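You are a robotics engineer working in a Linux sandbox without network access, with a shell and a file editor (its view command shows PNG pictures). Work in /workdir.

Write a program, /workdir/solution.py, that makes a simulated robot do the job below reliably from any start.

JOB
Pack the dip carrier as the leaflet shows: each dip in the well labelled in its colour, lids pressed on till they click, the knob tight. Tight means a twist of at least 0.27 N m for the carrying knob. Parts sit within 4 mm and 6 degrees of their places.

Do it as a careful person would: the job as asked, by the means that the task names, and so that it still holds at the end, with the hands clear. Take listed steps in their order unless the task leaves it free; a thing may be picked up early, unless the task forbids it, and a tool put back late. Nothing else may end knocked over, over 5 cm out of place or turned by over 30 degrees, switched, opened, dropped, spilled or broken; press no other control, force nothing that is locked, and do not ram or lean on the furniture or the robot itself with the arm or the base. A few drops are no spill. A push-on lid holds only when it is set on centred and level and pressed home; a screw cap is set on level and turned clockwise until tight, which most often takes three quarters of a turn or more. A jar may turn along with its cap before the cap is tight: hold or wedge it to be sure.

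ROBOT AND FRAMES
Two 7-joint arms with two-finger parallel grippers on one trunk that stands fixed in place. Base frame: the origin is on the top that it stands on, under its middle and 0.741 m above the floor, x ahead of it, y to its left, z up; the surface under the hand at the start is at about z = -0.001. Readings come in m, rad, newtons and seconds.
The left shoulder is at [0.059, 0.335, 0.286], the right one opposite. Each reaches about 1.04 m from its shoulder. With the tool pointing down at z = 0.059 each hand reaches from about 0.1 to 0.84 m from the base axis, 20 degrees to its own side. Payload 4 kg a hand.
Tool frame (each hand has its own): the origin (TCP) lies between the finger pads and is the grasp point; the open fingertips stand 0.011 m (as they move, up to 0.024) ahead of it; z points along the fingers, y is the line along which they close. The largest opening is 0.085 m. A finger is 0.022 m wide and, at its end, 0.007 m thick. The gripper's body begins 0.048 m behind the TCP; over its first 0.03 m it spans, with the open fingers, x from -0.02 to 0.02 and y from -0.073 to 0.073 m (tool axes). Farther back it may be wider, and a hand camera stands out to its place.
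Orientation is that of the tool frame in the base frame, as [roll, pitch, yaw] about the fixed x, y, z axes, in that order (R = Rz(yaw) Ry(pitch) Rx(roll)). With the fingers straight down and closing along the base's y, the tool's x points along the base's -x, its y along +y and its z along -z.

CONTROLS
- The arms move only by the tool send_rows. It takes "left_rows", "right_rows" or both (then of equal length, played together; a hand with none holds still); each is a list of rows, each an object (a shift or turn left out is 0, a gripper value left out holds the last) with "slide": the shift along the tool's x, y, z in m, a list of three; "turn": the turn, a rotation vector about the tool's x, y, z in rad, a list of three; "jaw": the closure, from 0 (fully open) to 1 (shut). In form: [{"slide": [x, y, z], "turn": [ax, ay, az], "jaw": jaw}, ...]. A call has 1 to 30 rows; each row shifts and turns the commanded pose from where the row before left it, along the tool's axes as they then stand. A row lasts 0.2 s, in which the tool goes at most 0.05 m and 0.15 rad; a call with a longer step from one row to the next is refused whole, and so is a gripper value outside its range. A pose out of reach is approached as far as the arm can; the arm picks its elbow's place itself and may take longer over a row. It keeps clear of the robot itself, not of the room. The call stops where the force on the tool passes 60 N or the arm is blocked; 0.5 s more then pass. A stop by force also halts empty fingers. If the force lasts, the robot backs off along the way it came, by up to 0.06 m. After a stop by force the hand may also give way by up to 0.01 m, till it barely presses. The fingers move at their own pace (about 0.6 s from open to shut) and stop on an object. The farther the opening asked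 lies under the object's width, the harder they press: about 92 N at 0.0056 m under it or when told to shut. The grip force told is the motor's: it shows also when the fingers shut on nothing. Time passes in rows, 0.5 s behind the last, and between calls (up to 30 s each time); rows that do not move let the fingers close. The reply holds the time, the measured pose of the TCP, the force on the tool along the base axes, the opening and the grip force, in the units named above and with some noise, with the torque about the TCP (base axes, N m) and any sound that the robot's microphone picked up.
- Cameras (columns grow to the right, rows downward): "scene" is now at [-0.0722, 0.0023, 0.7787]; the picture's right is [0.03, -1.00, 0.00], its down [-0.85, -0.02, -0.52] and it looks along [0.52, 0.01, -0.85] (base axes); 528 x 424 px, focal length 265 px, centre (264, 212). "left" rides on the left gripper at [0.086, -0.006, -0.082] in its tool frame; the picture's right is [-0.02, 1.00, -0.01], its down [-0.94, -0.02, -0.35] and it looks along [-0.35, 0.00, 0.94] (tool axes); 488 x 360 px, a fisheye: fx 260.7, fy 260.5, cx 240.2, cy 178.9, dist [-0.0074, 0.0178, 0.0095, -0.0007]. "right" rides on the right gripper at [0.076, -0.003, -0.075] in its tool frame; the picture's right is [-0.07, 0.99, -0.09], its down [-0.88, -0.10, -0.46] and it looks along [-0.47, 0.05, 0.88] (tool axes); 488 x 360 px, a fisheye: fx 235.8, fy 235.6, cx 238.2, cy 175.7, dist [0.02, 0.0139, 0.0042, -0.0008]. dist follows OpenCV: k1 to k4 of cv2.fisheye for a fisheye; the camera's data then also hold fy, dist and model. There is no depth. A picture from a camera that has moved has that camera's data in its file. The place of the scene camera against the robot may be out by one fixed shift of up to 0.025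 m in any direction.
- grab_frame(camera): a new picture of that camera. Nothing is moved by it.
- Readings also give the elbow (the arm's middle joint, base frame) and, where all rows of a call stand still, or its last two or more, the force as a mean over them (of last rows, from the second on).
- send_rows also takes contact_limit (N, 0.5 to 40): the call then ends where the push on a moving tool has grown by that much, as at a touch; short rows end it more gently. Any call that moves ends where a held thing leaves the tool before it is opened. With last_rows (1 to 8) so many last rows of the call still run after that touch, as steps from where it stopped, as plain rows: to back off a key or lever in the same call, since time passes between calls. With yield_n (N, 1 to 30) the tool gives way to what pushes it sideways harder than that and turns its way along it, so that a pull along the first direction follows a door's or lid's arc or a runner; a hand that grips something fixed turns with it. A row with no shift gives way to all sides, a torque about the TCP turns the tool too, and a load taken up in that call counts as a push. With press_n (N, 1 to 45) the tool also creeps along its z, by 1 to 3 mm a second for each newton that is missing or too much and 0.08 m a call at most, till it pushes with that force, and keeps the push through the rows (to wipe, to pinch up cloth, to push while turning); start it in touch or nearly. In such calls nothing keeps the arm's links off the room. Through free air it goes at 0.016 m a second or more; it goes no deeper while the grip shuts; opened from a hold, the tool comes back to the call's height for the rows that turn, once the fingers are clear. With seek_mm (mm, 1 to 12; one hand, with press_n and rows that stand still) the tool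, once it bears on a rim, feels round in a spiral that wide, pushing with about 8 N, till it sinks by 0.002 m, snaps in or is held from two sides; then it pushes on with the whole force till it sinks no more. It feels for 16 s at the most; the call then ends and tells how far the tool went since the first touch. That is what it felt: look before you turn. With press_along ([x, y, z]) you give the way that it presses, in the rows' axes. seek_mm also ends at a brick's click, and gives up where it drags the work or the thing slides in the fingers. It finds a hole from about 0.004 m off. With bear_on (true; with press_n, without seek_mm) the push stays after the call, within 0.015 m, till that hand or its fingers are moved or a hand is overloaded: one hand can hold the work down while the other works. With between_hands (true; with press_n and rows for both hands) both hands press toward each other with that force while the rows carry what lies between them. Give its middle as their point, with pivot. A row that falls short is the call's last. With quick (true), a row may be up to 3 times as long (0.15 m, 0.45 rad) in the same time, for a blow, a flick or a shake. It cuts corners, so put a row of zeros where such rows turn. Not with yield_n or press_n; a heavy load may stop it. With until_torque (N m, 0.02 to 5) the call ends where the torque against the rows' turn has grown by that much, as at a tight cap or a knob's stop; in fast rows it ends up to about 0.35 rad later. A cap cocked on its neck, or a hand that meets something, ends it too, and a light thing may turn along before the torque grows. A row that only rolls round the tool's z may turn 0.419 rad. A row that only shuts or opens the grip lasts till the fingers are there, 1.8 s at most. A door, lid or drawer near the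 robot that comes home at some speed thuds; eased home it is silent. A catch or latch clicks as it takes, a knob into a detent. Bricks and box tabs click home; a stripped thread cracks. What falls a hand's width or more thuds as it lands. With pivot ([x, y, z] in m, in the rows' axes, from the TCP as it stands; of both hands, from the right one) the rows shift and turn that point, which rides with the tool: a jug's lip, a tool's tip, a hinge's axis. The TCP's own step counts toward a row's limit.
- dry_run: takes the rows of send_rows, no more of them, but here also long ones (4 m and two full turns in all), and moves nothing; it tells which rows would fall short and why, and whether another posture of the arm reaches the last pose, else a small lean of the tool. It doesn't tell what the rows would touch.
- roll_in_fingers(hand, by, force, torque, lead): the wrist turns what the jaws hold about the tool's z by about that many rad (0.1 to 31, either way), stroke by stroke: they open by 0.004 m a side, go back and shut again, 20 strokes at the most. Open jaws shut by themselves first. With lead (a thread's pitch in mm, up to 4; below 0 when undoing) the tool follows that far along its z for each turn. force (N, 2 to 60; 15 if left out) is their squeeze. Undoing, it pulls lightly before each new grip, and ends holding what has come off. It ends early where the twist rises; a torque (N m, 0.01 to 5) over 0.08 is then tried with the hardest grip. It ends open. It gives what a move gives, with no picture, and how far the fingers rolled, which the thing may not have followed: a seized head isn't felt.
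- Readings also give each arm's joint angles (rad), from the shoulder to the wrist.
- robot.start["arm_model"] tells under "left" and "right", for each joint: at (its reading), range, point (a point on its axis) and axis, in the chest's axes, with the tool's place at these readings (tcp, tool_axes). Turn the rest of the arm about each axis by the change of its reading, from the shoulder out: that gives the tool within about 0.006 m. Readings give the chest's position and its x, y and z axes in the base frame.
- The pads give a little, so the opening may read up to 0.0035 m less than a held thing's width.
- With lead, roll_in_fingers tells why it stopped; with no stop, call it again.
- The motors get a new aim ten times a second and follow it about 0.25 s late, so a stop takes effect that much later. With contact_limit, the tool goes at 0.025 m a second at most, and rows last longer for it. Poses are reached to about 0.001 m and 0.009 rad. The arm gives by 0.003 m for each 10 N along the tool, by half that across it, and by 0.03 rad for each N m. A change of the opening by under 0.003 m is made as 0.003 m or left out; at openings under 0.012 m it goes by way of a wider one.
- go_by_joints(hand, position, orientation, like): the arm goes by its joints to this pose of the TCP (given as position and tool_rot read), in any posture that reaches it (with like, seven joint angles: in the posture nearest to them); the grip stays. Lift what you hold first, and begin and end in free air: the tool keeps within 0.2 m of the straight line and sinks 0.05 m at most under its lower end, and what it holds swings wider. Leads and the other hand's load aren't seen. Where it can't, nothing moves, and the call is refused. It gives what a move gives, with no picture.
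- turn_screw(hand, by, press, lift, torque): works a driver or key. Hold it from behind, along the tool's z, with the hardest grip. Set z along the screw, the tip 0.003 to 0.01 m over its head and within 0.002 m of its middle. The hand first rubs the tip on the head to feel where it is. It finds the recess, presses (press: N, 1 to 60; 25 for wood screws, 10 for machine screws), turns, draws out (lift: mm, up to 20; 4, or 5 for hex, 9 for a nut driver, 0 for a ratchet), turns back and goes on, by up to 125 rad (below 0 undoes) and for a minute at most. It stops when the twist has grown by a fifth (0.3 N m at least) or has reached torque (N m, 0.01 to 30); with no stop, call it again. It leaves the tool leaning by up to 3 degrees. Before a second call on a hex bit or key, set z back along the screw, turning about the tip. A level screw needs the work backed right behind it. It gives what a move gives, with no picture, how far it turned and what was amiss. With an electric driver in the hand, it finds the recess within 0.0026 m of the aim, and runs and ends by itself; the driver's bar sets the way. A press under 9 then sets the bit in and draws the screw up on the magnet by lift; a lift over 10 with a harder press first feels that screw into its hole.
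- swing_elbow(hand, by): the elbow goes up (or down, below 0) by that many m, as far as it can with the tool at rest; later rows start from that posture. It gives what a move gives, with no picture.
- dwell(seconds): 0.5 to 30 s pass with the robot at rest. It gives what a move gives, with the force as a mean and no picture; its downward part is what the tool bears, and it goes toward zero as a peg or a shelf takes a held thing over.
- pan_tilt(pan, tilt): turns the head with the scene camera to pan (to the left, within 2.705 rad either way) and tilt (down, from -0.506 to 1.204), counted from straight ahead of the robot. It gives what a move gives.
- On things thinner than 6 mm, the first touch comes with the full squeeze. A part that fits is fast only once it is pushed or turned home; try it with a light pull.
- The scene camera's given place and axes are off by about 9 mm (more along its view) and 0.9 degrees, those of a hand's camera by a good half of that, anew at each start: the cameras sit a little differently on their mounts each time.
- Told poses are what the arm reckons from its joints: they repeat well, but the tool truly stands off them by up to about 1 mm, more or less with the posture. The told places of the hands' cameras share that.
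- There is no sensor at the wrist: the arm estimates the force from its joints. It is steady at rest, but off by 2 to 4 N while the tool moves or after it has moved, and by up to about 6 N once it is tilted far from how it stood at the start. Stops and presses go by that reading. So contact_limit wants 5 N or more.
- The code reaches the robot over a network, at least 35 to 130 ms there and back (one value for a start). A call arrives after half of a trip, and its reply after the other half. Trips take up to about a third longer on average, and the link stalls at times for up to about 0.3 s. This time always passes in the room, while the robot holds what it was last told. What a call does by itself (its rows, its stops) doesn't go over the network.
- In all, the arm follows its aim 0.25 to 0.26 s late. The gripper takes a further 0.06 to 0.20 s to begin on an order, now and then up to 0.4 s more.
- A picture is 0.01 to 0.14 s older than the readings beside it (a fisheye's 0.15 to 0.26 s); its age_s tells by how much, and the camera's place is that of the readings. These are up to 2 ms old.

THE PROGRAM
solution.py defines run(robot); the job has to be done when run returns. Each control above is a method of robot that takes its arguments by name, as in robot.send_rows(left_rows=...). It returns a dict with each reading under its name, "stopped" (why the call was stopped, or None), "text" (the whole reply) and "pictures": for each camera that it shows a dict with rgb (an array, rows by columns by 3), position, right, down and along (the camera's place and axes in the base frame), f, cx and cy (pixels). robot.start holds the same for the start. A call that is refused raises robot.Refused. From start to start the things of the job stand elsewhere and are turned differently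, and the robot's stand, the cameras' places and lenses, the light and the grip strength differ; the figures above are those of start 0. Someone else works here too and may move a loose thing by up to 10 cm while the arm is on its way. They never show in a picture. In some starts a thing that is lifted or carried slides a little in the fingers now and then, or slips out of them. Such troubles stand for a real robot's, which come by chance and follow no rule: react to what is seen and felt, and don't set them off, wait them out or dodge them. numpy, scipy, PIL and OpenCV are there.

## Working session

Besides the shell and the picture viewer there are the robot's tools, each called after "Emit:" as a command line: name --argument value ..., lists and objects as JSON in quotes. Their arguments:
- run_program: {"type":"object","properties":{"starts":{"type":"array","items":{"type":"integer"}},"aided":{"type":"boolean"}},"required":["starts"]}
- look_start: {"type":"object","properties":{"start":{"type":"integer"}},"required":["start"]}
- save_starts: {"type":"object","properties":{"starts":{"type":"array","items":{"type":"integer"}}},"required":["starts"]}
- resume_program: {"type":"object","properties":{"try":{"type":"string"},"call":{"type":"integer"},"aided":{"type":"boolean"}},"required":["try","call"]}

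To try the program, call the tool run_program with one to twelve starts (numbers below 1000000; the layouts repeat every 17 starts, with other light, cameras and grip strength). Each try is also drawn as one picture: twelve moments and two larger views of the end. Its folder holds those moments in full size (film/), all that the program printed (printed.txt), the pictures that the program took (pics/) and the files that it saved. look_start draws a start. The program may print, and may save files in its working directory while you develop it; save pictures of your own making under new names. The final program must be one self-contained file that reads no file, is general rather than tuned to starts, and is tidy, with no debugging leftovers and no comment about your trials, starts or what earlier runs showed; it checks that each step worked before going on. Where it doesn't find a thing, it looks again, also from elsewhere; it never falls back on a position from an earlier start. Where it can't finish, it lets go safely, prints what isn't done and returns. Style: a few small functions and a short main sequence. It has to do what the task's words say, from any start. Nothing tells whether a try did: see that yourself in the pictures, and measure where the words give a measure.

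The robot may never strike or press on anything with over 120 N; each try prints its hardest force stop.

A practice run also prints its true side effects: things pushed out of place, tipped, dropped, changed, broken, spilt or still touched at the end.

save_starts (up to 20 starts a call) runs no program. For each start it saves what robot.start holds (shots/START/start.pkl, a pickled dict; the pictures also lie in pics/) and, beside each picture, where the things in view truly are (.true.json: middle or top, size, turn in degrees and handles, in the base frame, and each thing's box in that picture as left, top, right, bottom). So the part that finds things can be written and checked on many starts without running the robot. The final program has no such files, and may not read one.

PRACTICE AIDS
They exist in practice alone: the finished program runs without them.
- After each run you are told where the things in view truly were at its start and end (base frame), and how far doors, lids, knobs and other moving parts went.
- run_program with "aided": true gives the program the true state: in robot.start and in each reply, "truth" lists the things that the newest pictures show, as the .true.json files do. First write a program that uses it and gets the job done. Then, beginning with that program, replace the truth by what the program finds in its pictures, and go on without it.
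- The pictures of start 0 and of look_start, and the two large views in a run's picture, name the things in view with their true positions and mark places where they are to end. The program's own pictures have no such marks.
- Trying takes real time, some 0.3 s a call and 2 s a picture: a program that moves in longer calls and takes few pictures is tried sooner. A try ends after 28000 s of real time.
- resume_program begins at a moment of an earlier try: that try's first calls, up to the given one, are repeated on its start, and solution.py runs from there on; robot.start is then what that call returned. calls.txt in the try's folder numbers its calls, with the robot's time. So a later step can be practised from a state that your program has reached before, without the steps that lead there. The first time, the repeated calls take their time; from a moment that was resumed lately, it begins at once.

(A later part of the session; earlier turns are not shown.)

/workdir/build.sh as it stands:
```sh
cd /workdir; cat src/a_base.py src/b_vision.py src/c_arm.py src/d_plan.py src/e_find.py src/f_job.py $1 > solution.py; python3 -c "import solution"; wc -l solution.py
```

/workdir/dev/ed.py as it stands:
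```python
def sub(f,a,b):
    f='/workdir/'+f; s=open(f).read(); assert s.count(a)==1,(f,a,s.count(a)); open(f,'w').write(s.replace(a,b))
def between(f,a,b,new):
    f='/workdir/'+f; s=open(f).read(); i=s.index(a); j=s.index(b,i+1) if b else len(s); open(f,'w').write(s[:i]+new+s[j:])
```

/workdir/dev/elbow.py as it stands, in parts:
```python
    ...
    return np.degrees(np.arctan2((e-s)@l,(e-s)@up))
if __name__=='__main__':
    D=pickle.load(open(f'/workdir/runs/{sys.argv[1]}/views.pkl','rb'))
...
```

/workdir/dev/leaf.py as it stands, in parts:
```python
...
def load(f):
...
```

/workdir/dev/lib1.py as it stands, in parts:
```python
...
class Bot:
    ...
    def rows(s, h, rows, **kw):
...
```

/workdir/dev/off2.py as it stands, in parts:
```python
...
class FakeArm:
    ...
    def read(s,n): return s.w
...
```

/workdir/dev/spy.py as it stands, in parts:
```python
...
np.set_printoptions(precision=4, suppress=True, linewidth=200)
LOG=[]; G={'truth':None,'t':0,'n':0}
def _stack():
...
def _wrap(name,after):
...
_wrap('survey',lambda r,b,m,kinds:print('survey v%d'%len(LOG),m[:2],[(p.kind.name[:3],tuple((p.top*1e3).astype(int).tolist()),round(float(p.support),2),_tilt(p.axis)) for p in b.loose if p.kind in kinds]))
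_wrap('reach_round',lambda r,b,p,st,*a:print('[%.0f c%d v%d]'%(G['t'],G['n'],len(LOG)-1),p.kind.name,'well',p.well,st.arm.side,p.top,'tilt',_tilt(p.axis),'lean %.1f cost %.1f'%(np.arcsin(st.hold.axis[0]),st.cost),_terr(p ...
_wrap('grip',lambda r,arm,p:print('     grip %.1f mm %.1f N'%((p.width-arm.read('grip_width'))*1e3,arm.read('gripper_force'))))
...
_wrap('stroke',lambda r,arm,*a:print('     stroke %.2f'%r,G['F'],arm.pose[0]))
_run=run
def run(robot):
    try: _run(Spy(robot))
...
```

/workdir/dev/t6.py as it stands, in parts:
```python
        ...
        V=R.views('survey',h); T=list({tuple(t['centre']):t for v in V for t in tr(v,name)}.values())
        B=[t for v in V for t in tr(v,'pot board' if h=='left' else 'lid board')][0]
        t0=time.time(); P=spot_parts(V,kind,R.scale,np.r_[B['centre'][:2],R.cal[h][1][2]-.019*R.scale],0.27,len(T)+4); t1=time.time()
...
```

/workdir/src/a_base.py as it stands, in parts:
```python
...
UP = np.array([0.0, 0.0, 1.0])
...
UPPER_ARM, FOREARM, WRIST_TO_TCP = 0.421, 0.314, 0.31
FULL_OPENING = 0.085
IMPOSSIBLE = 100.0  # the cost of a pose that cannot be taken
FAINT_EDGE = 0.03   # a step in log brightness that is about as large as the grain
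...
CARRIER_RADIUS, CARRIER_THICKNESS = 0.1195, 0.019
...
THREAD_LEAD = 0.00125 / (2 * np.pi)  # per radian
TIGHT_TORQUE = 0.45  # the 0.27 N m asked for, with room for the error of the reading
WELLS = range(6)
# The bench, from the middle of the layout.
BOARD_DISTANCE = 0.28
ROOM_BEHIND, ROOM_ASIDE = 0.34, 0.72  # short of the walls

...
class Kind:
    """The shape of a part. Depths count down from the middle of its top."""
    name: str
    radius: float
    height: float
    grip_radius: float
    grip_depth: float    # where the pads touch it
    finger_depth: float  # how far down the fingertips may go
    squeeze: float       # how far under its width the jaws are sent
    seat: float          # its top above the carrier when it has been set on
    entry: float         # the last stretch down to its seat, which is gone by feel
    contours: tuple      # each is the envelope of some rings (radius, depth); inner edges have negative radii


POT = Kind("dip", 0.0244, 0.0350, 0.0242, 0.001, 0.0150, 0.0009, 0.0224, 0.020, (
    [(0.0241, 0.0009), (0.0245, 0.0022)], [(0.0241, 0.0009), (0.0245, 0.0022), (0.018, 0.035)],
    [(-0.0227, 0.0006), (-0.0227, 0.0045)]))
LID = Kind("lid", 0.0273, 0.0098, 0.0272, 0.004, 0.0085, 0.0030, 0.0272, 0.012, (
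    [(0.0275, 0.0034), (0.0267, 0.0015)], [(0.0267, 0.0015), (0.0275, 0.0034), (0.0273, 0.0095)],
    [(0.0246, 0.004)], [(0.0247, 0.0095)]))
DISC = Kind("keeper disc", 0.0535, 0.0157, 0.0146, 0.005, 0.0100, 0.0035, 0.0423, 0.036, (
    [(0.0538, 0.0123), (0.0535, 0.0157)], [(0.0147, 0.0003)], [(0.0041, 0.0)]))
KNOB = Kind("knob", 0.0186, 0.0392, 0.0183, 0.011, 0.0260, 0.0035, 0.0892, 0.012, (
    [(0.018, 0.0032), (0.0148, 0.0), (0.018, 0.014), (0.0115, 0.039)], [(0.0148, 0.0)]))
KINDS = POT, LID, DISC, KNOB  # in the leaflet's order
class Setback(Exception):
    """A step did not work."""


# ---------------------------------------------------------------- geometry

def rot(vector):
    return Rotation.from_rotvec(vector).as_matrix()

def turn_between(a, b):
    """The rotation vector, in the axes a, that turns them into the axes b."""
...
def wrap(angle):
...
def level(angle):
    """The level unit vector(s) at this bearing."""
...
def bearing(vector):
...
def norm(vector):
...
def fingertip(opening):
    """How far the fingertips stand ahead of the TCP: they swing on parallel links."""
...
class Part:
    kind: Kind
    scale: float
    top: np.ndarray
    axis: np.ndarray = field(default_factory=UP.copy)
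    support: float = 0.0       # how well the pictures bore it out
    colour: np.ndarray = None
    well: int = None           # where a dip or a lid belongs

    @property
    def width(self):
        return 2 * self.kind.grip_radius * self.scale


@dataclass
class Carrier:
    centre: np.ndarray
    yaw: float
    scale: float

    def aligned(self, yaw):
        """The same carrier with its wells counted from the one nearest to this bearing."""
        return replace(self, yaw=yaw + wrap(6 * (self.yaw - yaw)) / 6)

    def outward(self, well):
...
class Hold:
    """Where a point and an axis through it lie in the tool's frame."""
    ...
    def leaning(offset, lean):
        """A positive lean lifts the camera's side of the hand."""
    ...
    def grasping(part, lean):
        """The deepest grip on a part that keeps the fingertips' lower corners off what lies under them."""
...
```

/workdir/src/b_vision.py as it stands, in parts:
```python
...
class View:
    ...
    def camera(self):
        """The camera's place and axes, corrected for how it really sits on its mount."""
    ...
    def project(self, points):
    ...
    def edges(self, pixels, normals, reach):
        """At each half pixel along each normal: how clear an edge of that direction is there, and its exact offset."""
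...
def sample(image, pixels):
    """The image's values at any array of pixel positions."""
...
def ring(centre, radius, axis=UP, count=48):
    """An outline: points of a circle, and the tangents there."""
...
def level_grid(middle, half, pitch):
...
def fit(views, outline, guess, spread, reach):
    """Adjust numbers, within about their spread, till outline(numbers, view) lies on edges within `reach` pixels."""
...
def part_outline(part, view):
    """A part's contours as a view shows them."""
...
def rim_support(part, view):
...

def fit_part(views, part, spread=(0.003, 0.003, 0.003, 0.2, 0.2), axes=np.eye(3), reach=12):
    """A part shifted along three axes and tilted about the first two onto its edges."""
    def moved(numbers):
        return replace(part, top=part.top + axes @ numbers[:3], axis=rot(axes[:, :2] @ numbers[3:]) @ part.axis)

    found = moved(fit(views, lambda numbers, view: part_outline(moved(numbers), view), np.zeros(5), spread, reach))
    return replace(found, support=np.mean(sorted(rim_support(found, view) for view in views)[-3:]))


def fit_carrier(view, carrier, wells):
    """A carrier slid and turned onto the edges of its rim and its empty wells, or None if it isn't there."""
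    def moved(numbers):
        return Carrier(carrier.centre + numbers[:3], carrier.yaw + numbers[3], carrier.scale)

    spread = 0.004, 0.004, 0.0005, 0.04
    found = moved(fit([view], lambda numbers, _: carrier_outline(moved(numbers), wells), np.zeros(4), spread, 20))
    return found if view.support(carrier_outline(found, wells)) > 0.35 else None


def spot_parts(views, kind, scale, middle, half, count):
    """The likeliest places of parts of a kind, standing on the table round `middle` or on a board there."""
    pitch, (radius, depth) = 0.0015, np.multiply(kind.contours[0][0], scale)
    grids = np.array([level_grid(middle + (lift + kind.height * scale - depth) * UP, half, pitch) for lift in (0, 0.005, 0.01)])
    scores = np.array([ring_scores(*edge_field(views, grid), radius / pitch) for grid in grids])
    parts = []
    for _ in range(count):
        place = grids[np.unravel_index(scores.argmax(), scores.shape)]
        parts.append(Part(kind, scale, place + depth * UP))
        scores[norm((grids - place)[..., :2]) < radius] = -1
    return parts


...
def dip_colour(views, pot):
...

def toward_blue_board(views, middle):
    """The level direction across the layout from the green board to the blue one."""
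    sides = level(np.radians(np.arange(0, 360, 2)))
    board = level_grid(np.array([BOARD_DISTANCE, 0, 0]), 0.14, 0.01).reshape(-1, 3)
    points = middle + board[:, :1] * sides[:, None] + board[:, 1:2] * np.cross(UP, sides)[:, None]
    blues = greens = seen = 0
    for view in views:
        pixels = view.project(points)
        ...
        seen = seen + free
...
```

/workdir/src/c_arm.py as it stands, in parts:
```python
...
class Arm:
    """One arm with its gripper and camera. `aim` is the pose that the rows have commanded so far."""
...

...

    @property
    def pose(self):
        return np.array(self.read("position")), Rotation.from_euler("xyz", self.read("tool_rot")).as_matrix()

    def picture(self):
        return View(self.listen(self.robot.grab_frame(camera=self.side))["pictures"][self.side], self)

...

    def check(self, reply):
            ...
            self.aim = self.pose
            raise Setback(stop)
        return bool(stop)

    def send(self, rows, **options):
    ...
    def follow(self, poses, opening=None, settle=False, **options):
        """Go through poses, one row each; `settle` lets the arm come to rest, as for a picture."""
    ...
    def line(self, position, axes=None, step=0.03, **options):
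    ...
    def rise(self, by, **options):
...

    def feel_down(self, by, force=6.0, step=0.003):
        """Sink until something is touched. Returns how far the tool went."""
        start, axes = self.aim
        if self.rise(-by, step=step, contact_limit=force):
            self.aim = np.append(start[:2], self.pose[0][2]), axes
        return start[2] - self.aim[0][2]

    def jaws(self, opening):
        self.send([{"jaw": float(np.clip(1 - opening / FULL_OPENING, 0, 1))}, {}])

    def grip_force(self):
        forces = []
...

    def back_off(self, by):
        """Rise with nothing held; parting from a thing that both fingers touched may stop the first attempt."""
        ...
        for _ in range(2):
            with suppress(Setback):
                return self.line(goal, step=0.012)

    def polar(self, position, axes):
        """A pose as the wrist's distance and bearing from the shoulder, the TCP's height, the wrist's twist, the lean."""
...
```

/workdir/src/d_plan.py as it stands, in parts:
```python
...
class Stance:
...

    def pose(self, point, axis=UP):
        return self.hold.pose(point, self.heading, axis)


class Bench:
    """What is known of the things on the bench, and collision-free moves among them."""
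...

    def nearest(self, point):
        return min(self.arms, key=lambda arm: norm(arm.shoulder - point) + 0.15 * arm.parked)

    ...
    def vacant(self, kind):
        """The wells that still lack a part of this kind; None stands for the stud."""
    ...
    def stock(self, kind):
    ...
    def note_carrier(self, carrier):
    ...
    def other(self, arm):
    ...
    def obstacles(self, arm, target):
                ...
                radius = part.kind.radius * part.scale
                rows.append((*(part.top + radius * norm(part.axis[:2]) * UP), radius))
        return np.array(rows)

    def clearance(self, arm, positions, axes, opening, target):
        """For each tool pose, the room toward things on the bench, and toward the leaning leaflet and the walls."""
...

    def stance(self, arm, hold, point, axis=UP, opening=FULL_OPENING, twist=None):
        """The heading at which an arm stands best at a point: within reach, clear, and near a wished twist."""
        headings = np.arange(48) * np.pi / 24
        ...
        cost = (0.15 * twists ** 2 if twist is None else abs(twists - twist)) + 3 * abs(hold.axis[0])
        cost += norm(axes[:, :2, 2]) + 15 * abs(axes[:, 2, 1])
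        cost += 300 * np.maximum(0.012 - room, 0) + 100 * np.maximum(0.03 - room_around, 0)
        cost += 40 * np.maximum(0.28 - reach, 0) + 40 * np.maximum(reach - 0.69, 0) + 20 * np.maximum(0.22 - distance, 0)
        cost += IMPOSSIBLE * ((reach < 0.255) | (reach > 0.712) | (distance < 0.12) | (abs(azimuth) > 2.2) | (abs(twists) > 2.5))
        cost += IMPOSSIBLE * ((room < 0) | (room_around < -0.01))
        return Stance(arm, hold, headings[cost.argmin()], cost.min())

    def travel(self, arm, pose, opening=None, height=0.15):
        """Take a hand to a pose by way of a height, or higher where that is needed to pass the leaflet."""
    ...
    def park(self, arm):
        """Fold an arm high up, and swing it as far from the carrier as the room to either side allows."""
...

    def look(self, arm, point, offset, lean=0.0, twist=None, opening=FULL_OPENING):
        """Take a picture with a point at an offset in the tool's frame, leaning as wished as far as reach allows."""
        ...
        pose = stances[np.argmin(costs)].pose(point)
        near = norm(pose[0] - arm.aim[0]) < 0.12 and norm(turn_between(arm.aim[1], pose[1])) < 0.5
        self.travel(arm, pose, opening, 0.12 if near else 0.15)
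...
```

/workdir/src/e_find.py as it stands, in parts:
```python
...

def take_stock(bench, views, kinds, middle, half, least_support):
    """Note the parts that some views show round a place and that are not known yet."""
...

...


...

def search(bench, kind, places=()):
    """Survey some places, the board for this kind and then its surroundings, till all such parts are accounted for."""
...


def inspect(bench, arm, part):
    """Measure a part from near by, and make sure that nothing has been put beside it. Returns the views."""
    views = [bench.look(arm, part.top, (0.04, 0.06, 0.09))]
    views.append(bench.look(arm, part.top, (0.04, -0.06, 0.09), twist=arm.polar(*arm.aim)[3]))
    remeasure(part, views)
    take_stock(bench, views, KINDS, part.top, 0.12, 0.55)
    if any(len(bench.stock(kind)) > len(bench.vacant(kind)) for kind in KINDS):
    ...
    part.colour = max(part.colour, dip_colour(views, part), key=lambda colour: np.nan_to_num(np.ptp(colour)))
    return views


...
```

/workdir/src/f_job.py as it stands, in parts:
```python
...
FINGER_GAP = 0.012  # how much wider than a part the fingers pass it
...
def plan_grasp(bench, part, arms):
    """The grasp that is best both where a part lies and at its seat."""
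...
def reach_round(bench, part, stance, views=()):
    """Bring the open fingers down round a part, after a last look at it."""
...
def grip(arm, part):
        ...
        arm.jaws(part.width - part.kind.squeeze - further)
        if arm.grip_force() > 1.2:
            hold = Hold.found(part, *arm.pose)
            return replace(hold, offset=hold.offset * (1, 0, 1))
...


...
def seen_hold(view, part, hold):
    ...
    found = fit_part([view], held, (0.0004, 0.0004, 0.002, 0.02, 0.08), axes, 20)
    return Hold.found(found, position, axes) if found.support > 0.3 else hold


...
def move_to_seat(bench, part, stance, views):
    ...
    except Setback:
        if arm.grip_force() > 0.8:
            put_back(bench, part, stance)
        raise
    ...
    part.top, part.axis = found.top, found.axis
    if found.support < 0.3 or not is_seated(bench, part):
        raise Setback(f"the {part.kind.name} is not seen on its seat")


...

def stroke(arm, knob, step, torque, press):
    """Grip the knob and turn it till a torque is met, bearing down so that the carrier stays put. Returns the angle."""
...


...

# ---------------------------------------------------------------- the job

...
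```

View /workdir/pics/m.png

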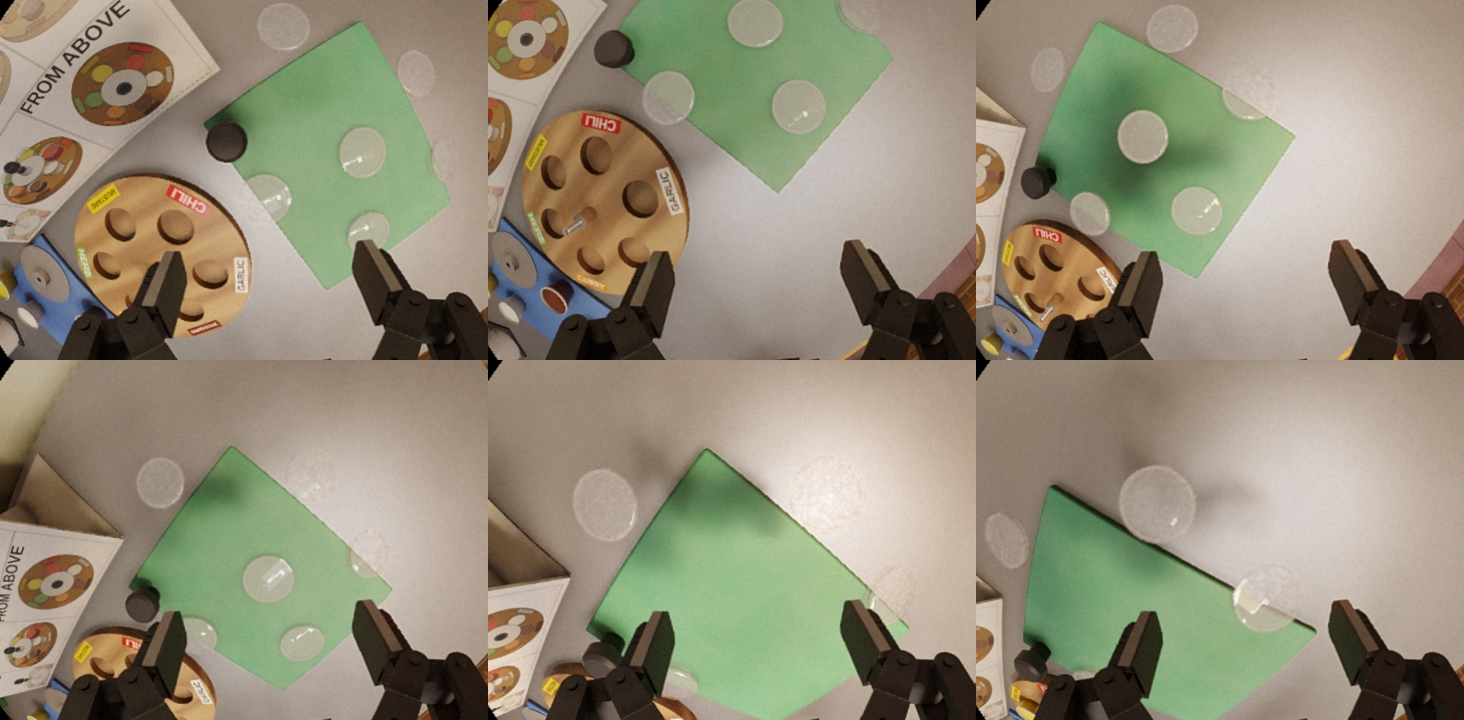

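```bash
cd /workdir && cp -r src /tmp/src_before && cat > /tmp/e1.py <<'E'
exec(open('/workdir/dev/ed.py').read())
A,B,C,D,E_,F=['src/'+n+'.py' for n in('a_base','b_vision','c_arm','d_plan','e_find','f_job')]
# ---- base
sub(A,"FULL_OPENING = 0.085\n","HAND_CAMERA = np.array([0.08, 0.0, -0.08])\nFULL_OPENING = 0.085\n")
sub(A,"BOARD_DISTANCE = 0.28\n","BOARD_DISTANCE, BOARD_THICKNESS = 0.28, 0.01\n")
sub(A,"    contours: tuple  ","    clarity: float       # the share of its contours that a picture usually shows\n    contours: tuple  ")
sub(A,"0.0224, 0.020, (","0.0224, 0.020, 0.62, (")
sub(A,"0.0272, 0.012, (","0.0272, 0.012, 0.42, (")
sub(A,"0.0423, 0.036, (","0.0423, 0.036, 0.65, (")
sub(A,"0.0892, 0.012, (","0.0892, 0.012, 0.62, (")
sub(A,'''    """A step did not work."""
''','''    """A step did not work."""


class Slip(Setback):
    """The fingers lost touch with what they held."""
''')
sub(A,'''    well: int = None           # where a dip or a lid belongs

    @property
    def width(self):
        return 2 * self.kind.grip_radius * self.scale
''','''    well: int = None           # where a dip or a lid belongs
    ledge: tuple = ()          # points of a board's top that it lies against

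    @property
    def width(self):
        return 2 * self.kind.grip_radius * self.scale

    @property
    def bottom(self):
        return self.top - self.kind.height * self.scale * self.axis

    def overlaps(self, other):
        apart = norm((self.top - other.top)[:2])
        shared = min(self.top[2], other.top[2]) - max(self.bottom[2], other.bottom[2])
        return apart < 0.03 and shared > 0.007 or apart < 0.02 and self.kind is other.kind
''')
# ---- vision
between(B,"def fit_part(","def fit_carrier(",'''def pooled(supports):
    """The mean of the three best views; what only one of several views shows counts half."""
    best = np.sort(supports)[-3:]
    return best.sum() / max(min(2, len(best)), np.count_nonzero(best))


def fit_part(views, part, spread=(0.003, 0.003, 0.003, 0.2, 0.2), axes=np.eye(3), reach=12):
    """A part shifted along three axes and tilted about the first two onto its edges."""
    def moved(numbers):
        return replace(part, top=part.top + axes @ numbers[:3], axis=rot(axes[:, :2] @ numbers[3:]) @ part.axis)

    found = moved(fit(views, lambda numbers, view: part_outline(moved(numbers), view), np.zeros(5), spread, reach))
    return replace(found, support=pooled([rim_support(found, view) for view in views]))


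''')
between(B,"def spot_parts(","    scores = np.array([ring_scores",'''def spot_parts(views, kind, scale, bottoms, half, count):
    """The likeliest places of parts of a kind that stand round any of some points, and as high as these."""
    pitch, (radius, depth) = 0.0015, np.multiply(kind.contours[0][0], scale)
    grids = np.array([level_grid(bottom + (kind.height * scale - depth) * UP, half, pitch) for bottom in bottoms])
''')
between(B,"def toward_blue_board(",None,'''def board_shares(views, points):
    """For each point, the share of the views in which it looks blue, and the share in which it looks green."""
    blues = greens = seen = 0
    for view in views:
        pixels = view.project(points)
        (red, green, blue), free = np.moveaxis(sample(view.tone, pixels), -1, 0), sample(view.free, pixels)
        blues = blues + free * (blue > red + 0.12) * (blue > green)
        greens = greens + free * (green > red + 0.12) * (green > blue + 0.08)
        seen = seen + free
    return np.array([blues, greens]) / np.maximum(seen, 1)


def toward_blue_board(views, middle):
    """The level direction across the layout from the green board to the blue one."""
    sides = level(np.radians(np.arange(0, 360, 2)))
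    board = level_grid(np.array([BOARD_DISTANCE, 0, 0]), 0.14, 0.01).reshape(-1, 3)
    points = middle + board[:, :1] * sides[:, None] + board[:, 1:2] * np.cross(UP, sides)[:, None]
    blues, greens = board_shares(views, points).mean(2)
    return sides[np.argmax(gaussian_filter1d(blues + np.roll(greens, len(sides) // 2), 3, mode="wrap"))]


def ledge_beside(views, part, table):
    """The points of a board's top that would be in the fingers' way round a part that lies flat on the table."""
    if part.axis[2] < 0.995 or part.bottom[2] > table + BOARD_THICKNESS / 2:
        return ()
    middle = np.append(part.top[:2], table + BOARD_THICKNESS)
    points = np.concatenate([ring(middle, part.width / 2 + gap)[0] for gap in (0.005, 0.013)])
    return points[board_shares(views, points).sum(0) > 0.4]


''')
# ---- arm
sub(C,"            raise Setback(stop)\n","            raise (Slip if \"left the tool\" in stop else Setback)(stop)\n")
between(C,"    def feel_down(","    def jaws(",'''    def feel_down(self, by, force=6.0, step=0.003):
        """Sink until something is touched. Returns how far the tool really went."""
        (start, axes), height = self.aim, self.pose[0][2]
        if self.rise(-by, step=step, contact_limit=force):
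            self.aim = np.append(start[:2], self.pose[0][2]), axes
        return height - self.pose[0][2]

''')
between(C,"    def grip_force(","    def back_off(",'''    def steady(self, name):
        """The mean of a reading over a moment at rest."""
        values = []
        for _ in range(3):
            with suppress(Slip):
                self.send([{}])
            values.append(self.read(name))
        return np.mean(values, 0)

    def holds_something(self):
        return self.steady("gripper_force") > 0.8

''')
# ---- plan
sub(D,'''    def pose(self, point, axis=UP):
        return self''','''    def pose(self, point, axis=UP):
        if self.cost >= IMPOSSIBLE:
            raise Setback(f"the {self.arm.side} arm cannot get to a place")
        return self''')
sub(D,'''    def nearest(self, point):''','''    @property
    def table(self):
        return self.carrier.point(None, -CARRIER_THICKNESS)[2]

    def nearest(self, point):''')
sub(D,'''                rows.append((*(part.top + radius * norm(part.axis[:2]) * UP), radius))
''','''                rows.append((*(part.top + radius * norm(part.axis[:2]) * UP), radius))
            else:
                rows += [(*point, 0.004) for point in part.ledge]
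''')
sub(D,'''opening=FULL_OPENING, twist=None):
        """The heading at which an arm stands best at a point: within reach, clear, and near a wished twist."""''','''opening=FULL_OPENING, twist=None, penalty=lambda *pose: 0):
        """The heading at which an arm stands best at a point: within reach, clear, near a wished twist, at low penalty."""''')
sub(D,"        cost += norm(axes[:, :2, 2]) + 15 * abs(axes[:, 2, 1])\n","        cost += norm(axes[:, :2, 2]) + 15 * abs(axes[:, 2, 1]) + penalty(positions, axes)\n")
sub(D,"cost += 300 * np.maximum(0.012 - room, 0) + 100","cost += 300 * np.maximum(0.012 - room, 0) + 20 * (room < 0) + 100")
sub(D,"((room < 0) | (room_around < -0.01))","((room < -0.008) | (room_around < -0.01))")
between(D,"    def look(","        near = norm",'''    def look(self, arm, point, offset, lean=0.0, twist=None, opening=FULL_OPENING, earlier=()):
        """Take a picture with a point at an offset in the tool's frame, from another place than some earlier ones."""
        def crowding(positions, axes):
            return sum(100 * np.maximum(0.1 - norm(positions + axes @ HAND_CAMERA - view.camera[0]), 0) for view in earlier)

        leans = lean + np.array([0, 0.15, -0.15, 0.3, -0.3, 0.45, -0.45, 0.6, -0.6, -0.8])
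        stances = [self.stance(arm, Hold.leaning(offset, each), point, twist=twist, penalty=crowding) for each in leans]
        costs = [s.cost - 4 * abs(np.sin(each)) + 6 * abs(each - lean) for s, each in zip(stances, leans)]
        pose = stances[np.argmin(costs)].pose(point)
''')
# ---- find
between(E_,"def take_stock(","def search(",'''def could_lie(bench, part):
    """Whether there is room for a part where it was made out. The carrier has many rings, so there it has to be plain to see."""
    if any(part.overlaps(other) for other in bench.loose + bench.packed) or part.bottom[2] < bench.table - 0.005:
        return False
    place = part.top - bench.carrier.centre
    return norm(place[:2]) > 0.11 * part.scale or place[2] > 0.012 and part.support > 0.48


def take_stock(bench, views, kinds, middle, half, strictness, lifts=(0.0, 0.005, 0.01)):
    """Note the parts, not known yet, that some views show round a place and about so high over the table."""
    bottoms, rated = [np.append(middle[:2], bench.table + lift) for lift in lifts], []
    for kind in filter(bench.vacant, kinds):
        for guess in spot_parts(views, kind, bench.carrier.scale, bottoms, half, len(bench.vacant(kind)) + int(50 * half)):
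            if not any(guess.overlaps(other) for other in bench.loose + bench.packed):
                part = fit_part(views, guess)
                rated.append((pooled([view.support(part_outline(part, view)) for view in views]), part))
    for support, part in sorted(rated, key=lambda each: -each[0]):
        if support > strictness * part.kind.clarity and norm((part.top - middle)[:2]) < half and could_lie(bench, part):
            bench.loose.append(replace(part, support=support, colour=dip_colour(views, part)))


def survey(bench, middle, kinds):
    """Look over an area from four places, other ones each time, and note afresh what lies there."""
    arm, swing, views = bench.nearest(middle), (0.0, 0.0, 0.7, -0.7)[bench.surveys % 4], []
    bench.surveys += 1
    for twist, aside in ((0.8, 0.09), (0.8, -0.09), (-0.8, -0.09), (-0.8, 0.09)):
        with suppress(Setback):
            views.append(bench.look(arm, middle, (-0.02, aside, 0.22), 0.0, swing + twist, earlier=views))
    if len(views) < 2:
        return
    bench.loose = [part for part in bench.loose if part.kind not in kinds or norm(part.top - middle) > 0.22]
    take_stock(bench, views, kinds, middle, 0.28, 0.62)
    if norm(middle - bench.carrier.centre) < 0.15:
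        take_stock(bench, views, kinds, bench.carrier.centre, 0.16, 0.75, np.arange(0.016, 0.076, 0.006))
    for kind in kinds:
        for doubtful in sorted(bench.stock(kind), key=lambda part: -part.support)[len(bench.vacant(kind)):]:
            bench.loose.remove(doubtful)


''')
sub(E_,"twist=arm.polar(*arm.aim)[3]))","twist=arm.polar(*arm.aim)[3], earlier=views))")
sub(E_,"KINDS, part.top, 0.12, 0.55)","KINDS, part.top, 0.12, 0.85)")
sub(E_,"    return views\n","    part.ledge = ledge_beside(views, part, bench.table)\n    return views\n")
# ---- job
sub(F,"        if arm.grip_force() > 1.2:\n","        if arm.steady(\"gripper_force\") > (1.2 if part.kind is POT else 8):\n")
sub(F,"        if arm.grip_force() > 0.8:\n","        if arm.holds_something():\n")
sub(F,'''    return Hold.found(found, position, axes) if found.support > 0.3 else hold
''','''    if found.support < 0.5 and not view.arm.holds_something():
        raise Slip(f"the {part.kind.name} is no longer in the fingers")
    return Hold.found(found, position, axes) if found.support > 0.3 else hold
''')
sub(F,"    if found.support < 0.3 or not is_seated","    if found.support < 0.38 or not is_seated")
between(F,"def stroke(","# ---------------------------------------------------------------- the job",'''def plan_bracing(bench, arm):
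    """The best point between two wells for a hand to bear on, leaning out of the other hand's way; and its stance."""
    def option(outward):
        def penalty(positions, axes):
            crowding = np.maximum(0.5 - norm(positions - WRIST_TO_TCP * axes[..., 2] - bench.other(arm).shoulder), 0)
            askew = abs(wrap(bearing(axes[..., 0]) - bearing(outward)))
            return 30 * crowding + 5 * askew + IMPOSSIBLE * (askew > 0.5)

        point = bench.carrier.centre + 0.106 * bench.carrier.scale * outward
        return point, bench.stance(arm, Hold.leaning([0.011, 0, fingertip(0)], -0.62), point + 0.002 * UP, UP, 0, None, penalty)

    return min((option(bench.carrier.outward(well + 0.5)) for well in WELLS), key=lambda each: each[1].cost)


def brace_carrier(bench, arm):
    """Hold the carrier down with one hand's fingertips, so that it cannot turn along with the knob."""
    point, stance = plan_bracing(bench, arm)
    bench.travel(arm, stance.pose(point + 0.06 * UP), 0.0, 0.17)
    if abs(arm.feel_down(0.07, 7, 0.005) - 0.06) > 0.006:
        raise Setback("the carrier's rim is not felt where it was")
    down = (-UP @ arm.aim[1]).tolist()
    arm.send([{}] * 8, press_n=25, press_along=down, bear_on=True)
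    arm.parked = True


def stroke(arm, knob, squeeze):
    """Turn the knob as far as the wrist or the thread goes, and the open hand back. Returns the twist that it stood."""
    (start, start_axes), slack = arm.aim, arm.steady("ft_torque")[2]
    with suppress(Slip):
        arm.jaws(knob.width - squeeze)
        turning = [(start - THREAD_LEAD * angle * UP, start_axes @ rot(angle * UP)) for angle in np.linspace(0, 4.0, 29)]
        if arm.follow(turning, until_torque=0.3):
            arm.aim = arm.pose
            for _ in range(12):
                if arm.steady("ft_torque")[2] - slack > TIGHT_TORQUE + 0.1:
                    break
                arm.line(arm.aim[0], arm.aim[1] @ rot(0.05 * UP))
    twist = arm.steady("ft_torque")[2]
    arm.release(knob.width + FINGER_GAP)
    twist -= arm.steady("ft_torque")[2]
    turned = (turn_between(start_axes, arm.aim[1])[2] + 0.5) % (2 * np.pi) - 0.5
    angles = np.linspace(turned, 0, int(turned / 0.14) + 2)
    arm.follow([(start - THREAD_LEAD * turned * UP, start_axes @ rot(angle * UP)) for angle in angles])
    return twist


def turn_down(arm, knob):
    """Make strokes till the knob stands the full twist, gripping harder if it resists but the pads slide."""
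    squeeze = KNOB.squeeze
    for _ in range(20):
        twist = stroke(arm, knob, squeeze)
        if twist > TIGHT_TORQUE:
            return
        squeeze += 0.0004 * (twist > 0.2)
    raise Setback("the knob does not get tight")


def screw_tight(bench, knob):
    """Turn the knob tight with one hand while the other holds the carrier, and see that it is down on the disc."""
    stances = [bench.stance(arm, Hold.grasping(knob, 0), knob.top, twist=2.25) for arm in bench.arms]
    stance = min(stances, key=lambda each: each.cost + plan_bracing(bench, bench.other(each.arm))[1].cost)
    arm, helper = stance.arm, bench.other(stance.arm)
    views = inspect(bench, arm, knob)
    try:
        brace_carrier(bench, helper)
        reach_round(bench, knob, stance, views)
        turn_down(arm, knob)
    finally:
        for each in (arm, helper):
            each.back_off(0.06)
            bench.park(each)
    knob.top = expected = bench.carrier.point(None, DISC.seat + KNOB.height)
    inspect(bench, arm, knob)
    if knob.top[2] > expected[2] + 0.003:
        raise Setback("the knob is not down on the keeper disc")


''')
sub(C,'''    def steady(self, name):''','''    def release(self, opening):
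        """Open the jaws; parting from a thing may stop the first attempt."""
        for _ in range(2):
            with suppress(Setback):
                return self.jaws(opening)

    def steady(self, name):''')
sub(F,'''    with suppress(Setback):
        arm.jaws(part.width + FINGER_GAP - 0.002)
''','''    arm.release(part.width + FINGER_GAP - 0.002)
''')
E
python3 /tmp/e1.py && sh build.sh && cat dev/t12.py && ls shots/0 shots/0/pics && tail -n 30 runs/025_start21/printed.txt && head -n 5 runs/025_start21/printed.txt
```

```text
1197 solution.py
import sys,pickle,json,glob,types; sys.path.insert(0,'/workdir')
exec(''.join(open(f).read() for f in sorted(glob.glob('/workdir/src/*.py'))))
np.set_printoptions(precision=2,suppress=True,linewidth=200)
for s in range(17):
    T=[]
    for k in (s,s+17,s+34):
        t=json.load(open(f'/workdir/shots/{k}/pics/000_scene.true.json'))['things']; T+=t
    g=lambda n:np.array([t['centre'] for t in T if t['name'].endswith(n)])
    c=g('carrier')[0]*(1,1,0)+(0,0,0.015); side=g(' dip').mean(0)-g('dip lid').mean(0); side[2]=0; side/=norm(side)
    B=Bench(types.SimpleNamespace(start=pickle.load(open(f'/workdir/shots/{s}/start.pkl','rb'))))
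    B.carrier=Carrier(c,0,1); B.middle=c*(1,1,0); B.back=np.cross(side,UP); out=[]
    for a in B.arms:
        def sw(p,o=None,a=a): a.aim=p[-1]
        a.sweep=sw; B.park(a); a.parked=False; r=B.clearance(a,a.aim[0][None],a.aim[1][None],.085,c)
        out.append('%s az %4.0f (to carrier %4.0f) d %.2f room %.2f %.2f'%(a.side,np.degrees(a.polar(*a.aim)[1]),np.degrees(bearing(c-a.shoulder)),norm((a.aim[0]-c)[:2]),r[0][0],r[1][0]))
    print(s,c[:2],'rot %3.0f'%np.degrees(bearing(B.back)),*out)
shots/0:
pics
start.pkl

shots/0/pics:
000_left.json
000_left.png
000_left.true.json
000_right.json
000_right.png
000_right.true.json
000_scene.json
000_scene.png
000_scene.true.json
None ['chest position: [-0.0001, -0.0, 0.2857]', 'chest axes: [[1.0, 0.0, 0.0003], [0.0, 1.0, -0.0001], [-0.0003, 0.0001, 1.0]]', 'head pan, tilt: [0.136, 1.038]'] [-1.5, -1.8, 25.3] 1134.6 1132.4 [ 0. -0.  0.]
('knob', [24.0], 'carrier', [104.0])
  a 0.000 [-0.04, -0.04, -0.04, -0.05] mean -0.04 [-1.5, -1.9, 0.0] [-1.4, -1.7, 25.2]
grip 20.1
  a 0.000 [-0.05, -0.04, -0.09, -0.08] mean -0.07 [-1.5, -1.8, -0.6] [-1.3, -1.6, 25.3]
  a 0.039 [0.42, 0.33, 0.24, 0.34] mean 0.33 [0.0, -1.8, -1.9] [-1.2, -1.6, 25.2]
  a 0.088 [0.46, 0.42, 0.34, 0.27] mean 0.37 [-1.8, -1.7, -1.1] [-1.2, -1.4, 25.1]
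   LEFT 0.0
   LEFT 9.7
  a 0.151 [-0.07, 0.03, -0.03, 0.01] mean -0.02 [-0.8, -1.0, 0.0] [-0.9, -1.4, 25.0]
  a 0.187 [0.4, 0.4, 0.4, 0.39] mean 0.40 [-1.5, -0.7, 2.9] [-1.1, -1.7, 25.5]
  a 0.234 [0.55, 0.48, 0.44, 0.35] mean 0.45 [-2.5, -0.8, 2.0] [-1.3, -1.0, 24.6]
  a 0.280 [0.66, 0.61, 0.56, 0.51] mean 0.58 [-1.6, 0.1, 2.5] [-1.2, -1.1, 25.0]
  a 0.297 [-0.05, -0.05, -0.03, -0.05] mean -0.04 [-1.1, 1.3, -0.3] [-1.0, -1.2, 25.0]
('knob', [11.0], 'carrier', [104.0])
grip 18.6
  a 0.297 [-0.01, -0.04, -0.04, -0.08] mean -0.04 [-0.5, 1.2, 0.8] [-1.0, -1.1, 25.2]
  a 0.334 [0.63, 0.59, 0.5, 0.5] mean 0.55 [0.0, 1.3, -0.3] [-0.8, -0.8, 25.1]
  a 0.381 [0.67, 0.48, 0.43, 0.33] mean 0.48 [0.8, -0.2, -1.0] [-1.0, -1.2, 25.9]
  a 0.433 [0.74, 0.63, 0.56, 0.47] mean 0.60 [0.6, -0.5, -1.5] [-0.9, -0.9, 25.6]
  a 0.482 [0.76, 0.73, 0.61, 0.65] mean 0.69 [2.6, -0.8, -2.2] [-0.9, -0.3, 24.9]
  a 0.533 [0.77, 0.66, 0.61, 0.55] mean 0.65 [1.8, -0.1, -0.7] [-1.2, -0.4, 24.2]
  a 0.580 [0.75, 0.67, 0.61, 0.54] mean 0.64 [3.0, 1.9, -0.8] [-0.9, -0.5, 24.5]
  a 0.632 [0.87, 0.8, 0.71, 0.64] mean 0.76 [3.8, 1.0, -1.9] [-1.0, -0.6, 25.2]
  a 0.679 [0.81, 0.72, 0.68, 0.56] mean 0.69 [3.7, 3.2, -1.8] [-1.0, -0.3, 24.6]
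  a 0.734 [0.78, 0.63, 0.55, 0.45] mean 0.60 [4.6, 1.5, -3.0] [-1.2, -0.6, 24.8]
  a 0.787 [0.47, 0.36, 0.25, 0.21] mean 0.32 [-0.3, 0.6, -2.6] [-0.9, -0.4, 24.6]
  a 0.796 [-0.09, -0.1, -0.08, -0.09] mean -0.09 [0.4, 0.1, -2.2] [-0.9, -0.5, 25.0]
('knob', [0.0], 'carrier', [103.0])
spun 
feel 0.012665573319977454 [1.5, 1.1, 1.7]
None ['chest position: [-0.0001, -0.0, 0.2857]', 'chest axes: [[1.0, 0.0, 0.0003], [0.0, 1.0, -0.0001], [-0.0003, 0.0001, 1.0]]', 'head pan, tilt: [0.136, 1.038]'] [-1.5, -1.8, 25.3] 1134.6 1132.4 [ 0. -0.  0.]
('knob', [24.0], 'carrier', [104.0])
  a 0.000 [-0.04, -0.04, -0.04, -0.05] mean -0.04 [-1.5, -1.9, 0.0] [-1.4, -1.7, 25.2]
grip 20.1
```

```bash
cd /workdir && cat > /tmp/e2.py <<'E'
exec(open('/workdir/dev/ed.py').read())
A,B,C,D,E_,F=['src/'+n+'.py' for n in('a_base','b_vision','c_arm','d_plan','e_find','f_job')]
between(F,"def stroke(","def turn_down(",'''def wring(arm, slack):
    """Turn on in small steps till two of them have met the full twist. Returns the second largest twist."""
    twists = [0.0]
    for _ in range(12):
        arm.line(arm.aim[0], arm.aim[1] @ rot(0.05 * UP))
        twists = sorted([*twists, arm.steady("ft_torque")[2] - slack])
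        if twists[-2] > TIGHT_TORQUE:
            break
    return twists[-2]


def stroke(arm, knob, squeeze):
    """Turn the knob as far as the wrist or the thread goes, and the open hand back. Returns the twist that it stood."""
    (start, start_axes), slack, twist = arm.aim, arm.steady("ft_torque")[2], 0.0
    turning = [(start - THREAD_LEAD * angle * UP, start_axes @ rot(angle * UP)) for angle in np.linspace(0, 4.0, 29)]
    with suppress(Slip):
        arm.jaws(knob.width - squeeze)
        if arm.follow(turning, until_torque=0.3):
            arm.aim = arm.pose
            twist = wring(arm, slack)
    arm.release(knob.width + FINGER_GAP)
    turned = (turn_between(start_axes, arm.aim[1])[2] + 0.5) % (2 * np.pi) - 0.5
    angles = np.linspace(turned, 0, int(abs(turned) / 0.14) + 2)
    arm.follow([(start - THREAD_LEAD * turned * UP, start_axes @ rot(angle * UP)) for angle in angles])
    return twist


''')
sub(A,"TIGHT_TORQUE = 0.45","TIGHT_TORQUE = 0.48")
E
python3 /tmp/e2.py; cat > dev/t18.py <<'E'
"""offline feasibility of all stances"""
import sys,pickle,json,glob,types; sys.path.insert(0,'/workdir')
exec(''.join(open(f).read() for f in sorted(glob.glob('/workdir/src/*.py'))))
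np.set_printoptions(precision=2,suppress=True,linewidth=200)
NAME={POT:' dip',LID:'dip lid',DISC:'disc',KNOB:'knob'}
def bench(s):
    T=[]
    for c in('scene','left','right'):
        for t in json.load(open(f'/workdir/shots/{s}/pics/000_{c}.true.json'))['things']:
            if all(t['name']!=u['name'] or norm(np.subtract(t['centre'],u['centre']))>.005 for u in T): T.append(t)
    g=lambda n:np.array([t['centre'] for t in T if t['name'].endswith(n)])
    c=g('carrier')[0]-(0,0,0.019); bl=g('pot board')
    side=(bl[0]-c) if len(bl) else g(' dip').mean(0)-g('dip lid').mean(0); side[2]=0; side/=norm(side)
    B=Bench(types.SimpleNamespace(start=pickle.load(open(f'/workdir/shots/{s}/start.pkl','rb'))))
    B.carrier=Carrier(c,0,1.03); B.middle=B.carrier.point(None,-.019); B.back=np.cross(side,UP)
    B.boards = {kind: BOARD_DISTANCE * (side if kind in (POT, DISC) else -side) + B.middle for kind in KINDS}
    for a in B.arms:
        def sw(p,o=None,a=a): a.aim=p[-1]
        a.sweep=sw; a.picture=lambda a=a: types.SimpleNamespace(camera=(a.aim[0]+a.aim[1]@HAND_CAMERA,))
    return B,[Part(k,1.03,p+k.height/2*UP) for k in KINDS for p in g(NAME[k])]
def ok(f):
    try: return f()
    except Setback: return None
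if __name__=='__main__':
  for s in map(int,sys.argv[1:]):
    B,P=bench(s); o=[]
    o.append('cal %s'%[sum(ok(lambda:B.look(a,B.carrier.centre,off,l,t)) is None for t,l,off in CALIBRATION_VIEWS) for a in B.arms])
    sv=[]
    for k in(POT,LID):
        b=B.boards[k]
        for m in(b,B.carrier.centre,b-.15*B.back,1.5*b-.5*B.middle):
            V=[];a=B.nearest(m)
            for tw,y in((0.8, 0.09), (0.8, -0.09), (-0.8, -0.09), (-0.8, 0.09)):
                v=ok(lambda:B.look(a,m,(-.02,y,.22),0,tw,earlier=V)); V+=[v]*(v is not None)
            sv.append(len(V))
    B.loose=P; bad=[]
    for p in P:
        p.well=3 if p.kind in(POT,LID) else None
        st=plan_grasp(B,p,B.arms); a=st.arm
        v=ok(lambda:B.look(a,p.top,(.04,.06,.09))); w=v and ok(lambda:B.look(a,p.top,(.04,-.06,.09),twist=a.polar(*a.aim)[3],earlier=[v]))
        bl=norm(v.camera[0]-w.camera[0]) if w else -1
        if st.cost>9 or bl<0.07: bad.append('%s %s %s c%.0f b%.2f'%(p.kind.name[:4],p.top[:2],a.side[0],st.cost,bl))
    B.loose=[]; br=[]
    B.packed=[Part(k,1.03,None,well=w) for k in(POT,LID) for w in WELLS]+[Part(DISC,1.03,None)]
    for a in B.arms: a.parked=False
    for yaw in np.radians(np.arange(0,60,12)):
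        B.note_carrier(replace(B.carrier,yaw=yaw)); knob=Part(KNOB,1.03,B.carrier.point(None,KNOB.seat)); B.loose=[knob]
        r=[(B.stance(a,Hold.grasping(knob,0),knob.top,twist=2.25).cost,plan_bracing(B,B.other(a))[1].cost,a.side[0]) for a in B.arms]
        br.append('%.0f+%.0f%s'%min(r,key=lambda e:e[0]+e[1]))
    print(s,B.carrier.centre[:2],*o,'survey',sv,'brace',*br,bad)
E
python3 dev/t18.py $(seq 0 16)
```

```text
0 [0.4  0.03] cal [0, 0] survey [4, 4, 4, 4, 4, 4, 4, 4] brace 0+6r 0+6l 0+6l 0+6r 0+6r []
1 [0.41 0.12] cal [0, 0] survey [4, 4, 4, 4, 4, 4, 4, 4] brace 0+6r 0+6r 0+5r 0+6r 0+6r []
2 [0.26 0.03] cal [0, 0] survey [4, 4, 4, 4, 4, 4, 4, 4] brace 0+8l 0+6l 0+6l 0+6r 0+6r []
3 [0.35 0.03] cal [0, 0] survey [4, 4, 4, 4, 4, 4, 4, 4] brace 0+6r 0+6l 0+6l 0+6l 0+6r []
4 [0.38 0.03] cal [0, 0] survey [4, 4, 4, 4, 4, 4, 4, 4] brace 0+6r 0+6l 0+6l 0+6l 0+6r []
5 [0.41 0.02] cal [0, 0] survey [4, 4, 4, 4, 4, 4, 4, 4] brace 0+6r 0+6l 0+6l 0+6r 0+6r []
6 [ 0.4  -0.03] cal [0, 0] survey [4, 4, 4, 4, 4, 4, 4, 4] brace 0+6l 0+6l 0+6l 0+6r 0+6r []
7 [0.42 0.1 ] cal [0, 0] survey [4, 4, 4, 4, 4, 4, 4, 4] brace 0+6r 0+6r 0+6r 0+6r 0+6r []
8 [0.41 0.04] cal [0, 0] survey [4, 4, 4, 4, 4, 4, 4, 4] brace 0+6r 0+6l 0+6l 0+6r 0+6r []
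9 [ 0.4  -0.09] cal [0, 0] survey [4, 4, 4, 4, 4, 4, 4, 4] brace 0+5l 0+6l 0+6l 0+6l 0+6l []
10 [ 0.39 -0.01] cal [0, 0] survey [4, 4, 4, 4, 4, 4, 4, 4] brace 0+6l 0+6l 0+6r 0+6r 0+6r []
11 [0.42 0.13] cal [0, 0] survey [4, 4, 4, 4, 4, 4, 4, 4] brace 0+6r 0+6r 0+5r 0+6r 0+6r []
12 [0.39 0.23] cal [0, 0] survey [4, 4, 4, 4, 4, 4, 4, 4] brace 0+5r 0+6r 0+6r 0+6r 0+6r []
13 [ 0.42 -0.11] cal [0, 0] survey [4, 4, 4, 4, 4, 4, 4, 4] brace 0+5l 0+6l 0+6l 0+6l 0+6l []
14 [0.39 0.04] cal [0, 0] survey [4, 4, 4, 4, 4, 4, 4, 4] brace 0+6r 0+6l 0+6l 0+6l 0+6r []
15 [ 0.4  -0.02] cal [0, 0] survey [4, 4, 4, 4, 4, 4, 4, 4] brace 0+6l 0+6l 0+6l 0+6l 0+6r []
16 [ 0.33 -0.06] cal [0, 0] survey [4, 4, 4, 4, 4, 4, 4, 4] brace 0+6r 0+6l 0+6l 0+6r 0+6r []
```

```bash
cd /workdir && cat > /tmp/e3.py <<'E'
exec(open('/workdir/dev/ed.py').read())
S='dev/spy.py'
sub(S,"LOG=[]; G=","""import builtins
_LF=[]
def print(*a):
    if not _LF: _LF.append(open('log.txt','w'))
    builtins.print(*a,file=_LF[0],flush=True)
    if str(a[0]).startswith(('Looking','Stopped','The carrier')): builtins.print('[%.0f]'%G['t'],*a)
LOG=[]; G=""")
sub(S,"_run=run\n","""_wrap('brace_carrier',lambda r,b,arm:print('[%.0f c%d] braced'%(G['t'],G['n']),arm.side,arm.read('force'),'short %.1f'%(G['short']*1e3)))
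_st=Arm.steady
def _s(s,n):
    r=_st(s,n)
    if sys._getframe(1).f_code.co_name=='wring': print('       wring %.2f'%r[2],s.read('gripper_force'))
    return r
Arm.steady=_s
_run=run
""")
sub(S,"'lean %.1f cost %.1f'%(np.arcsin(st.hold.axis[0]),st.cost)","'lean %.1f cost %.1f ledge %d'%(np.arcsin(st.hold.axis[0]),st.cost,len(p.ledge))")
E
python3 /tmp/e3.py; sh build.sh dev/spy.py
```

```text
1295 solution.py
```

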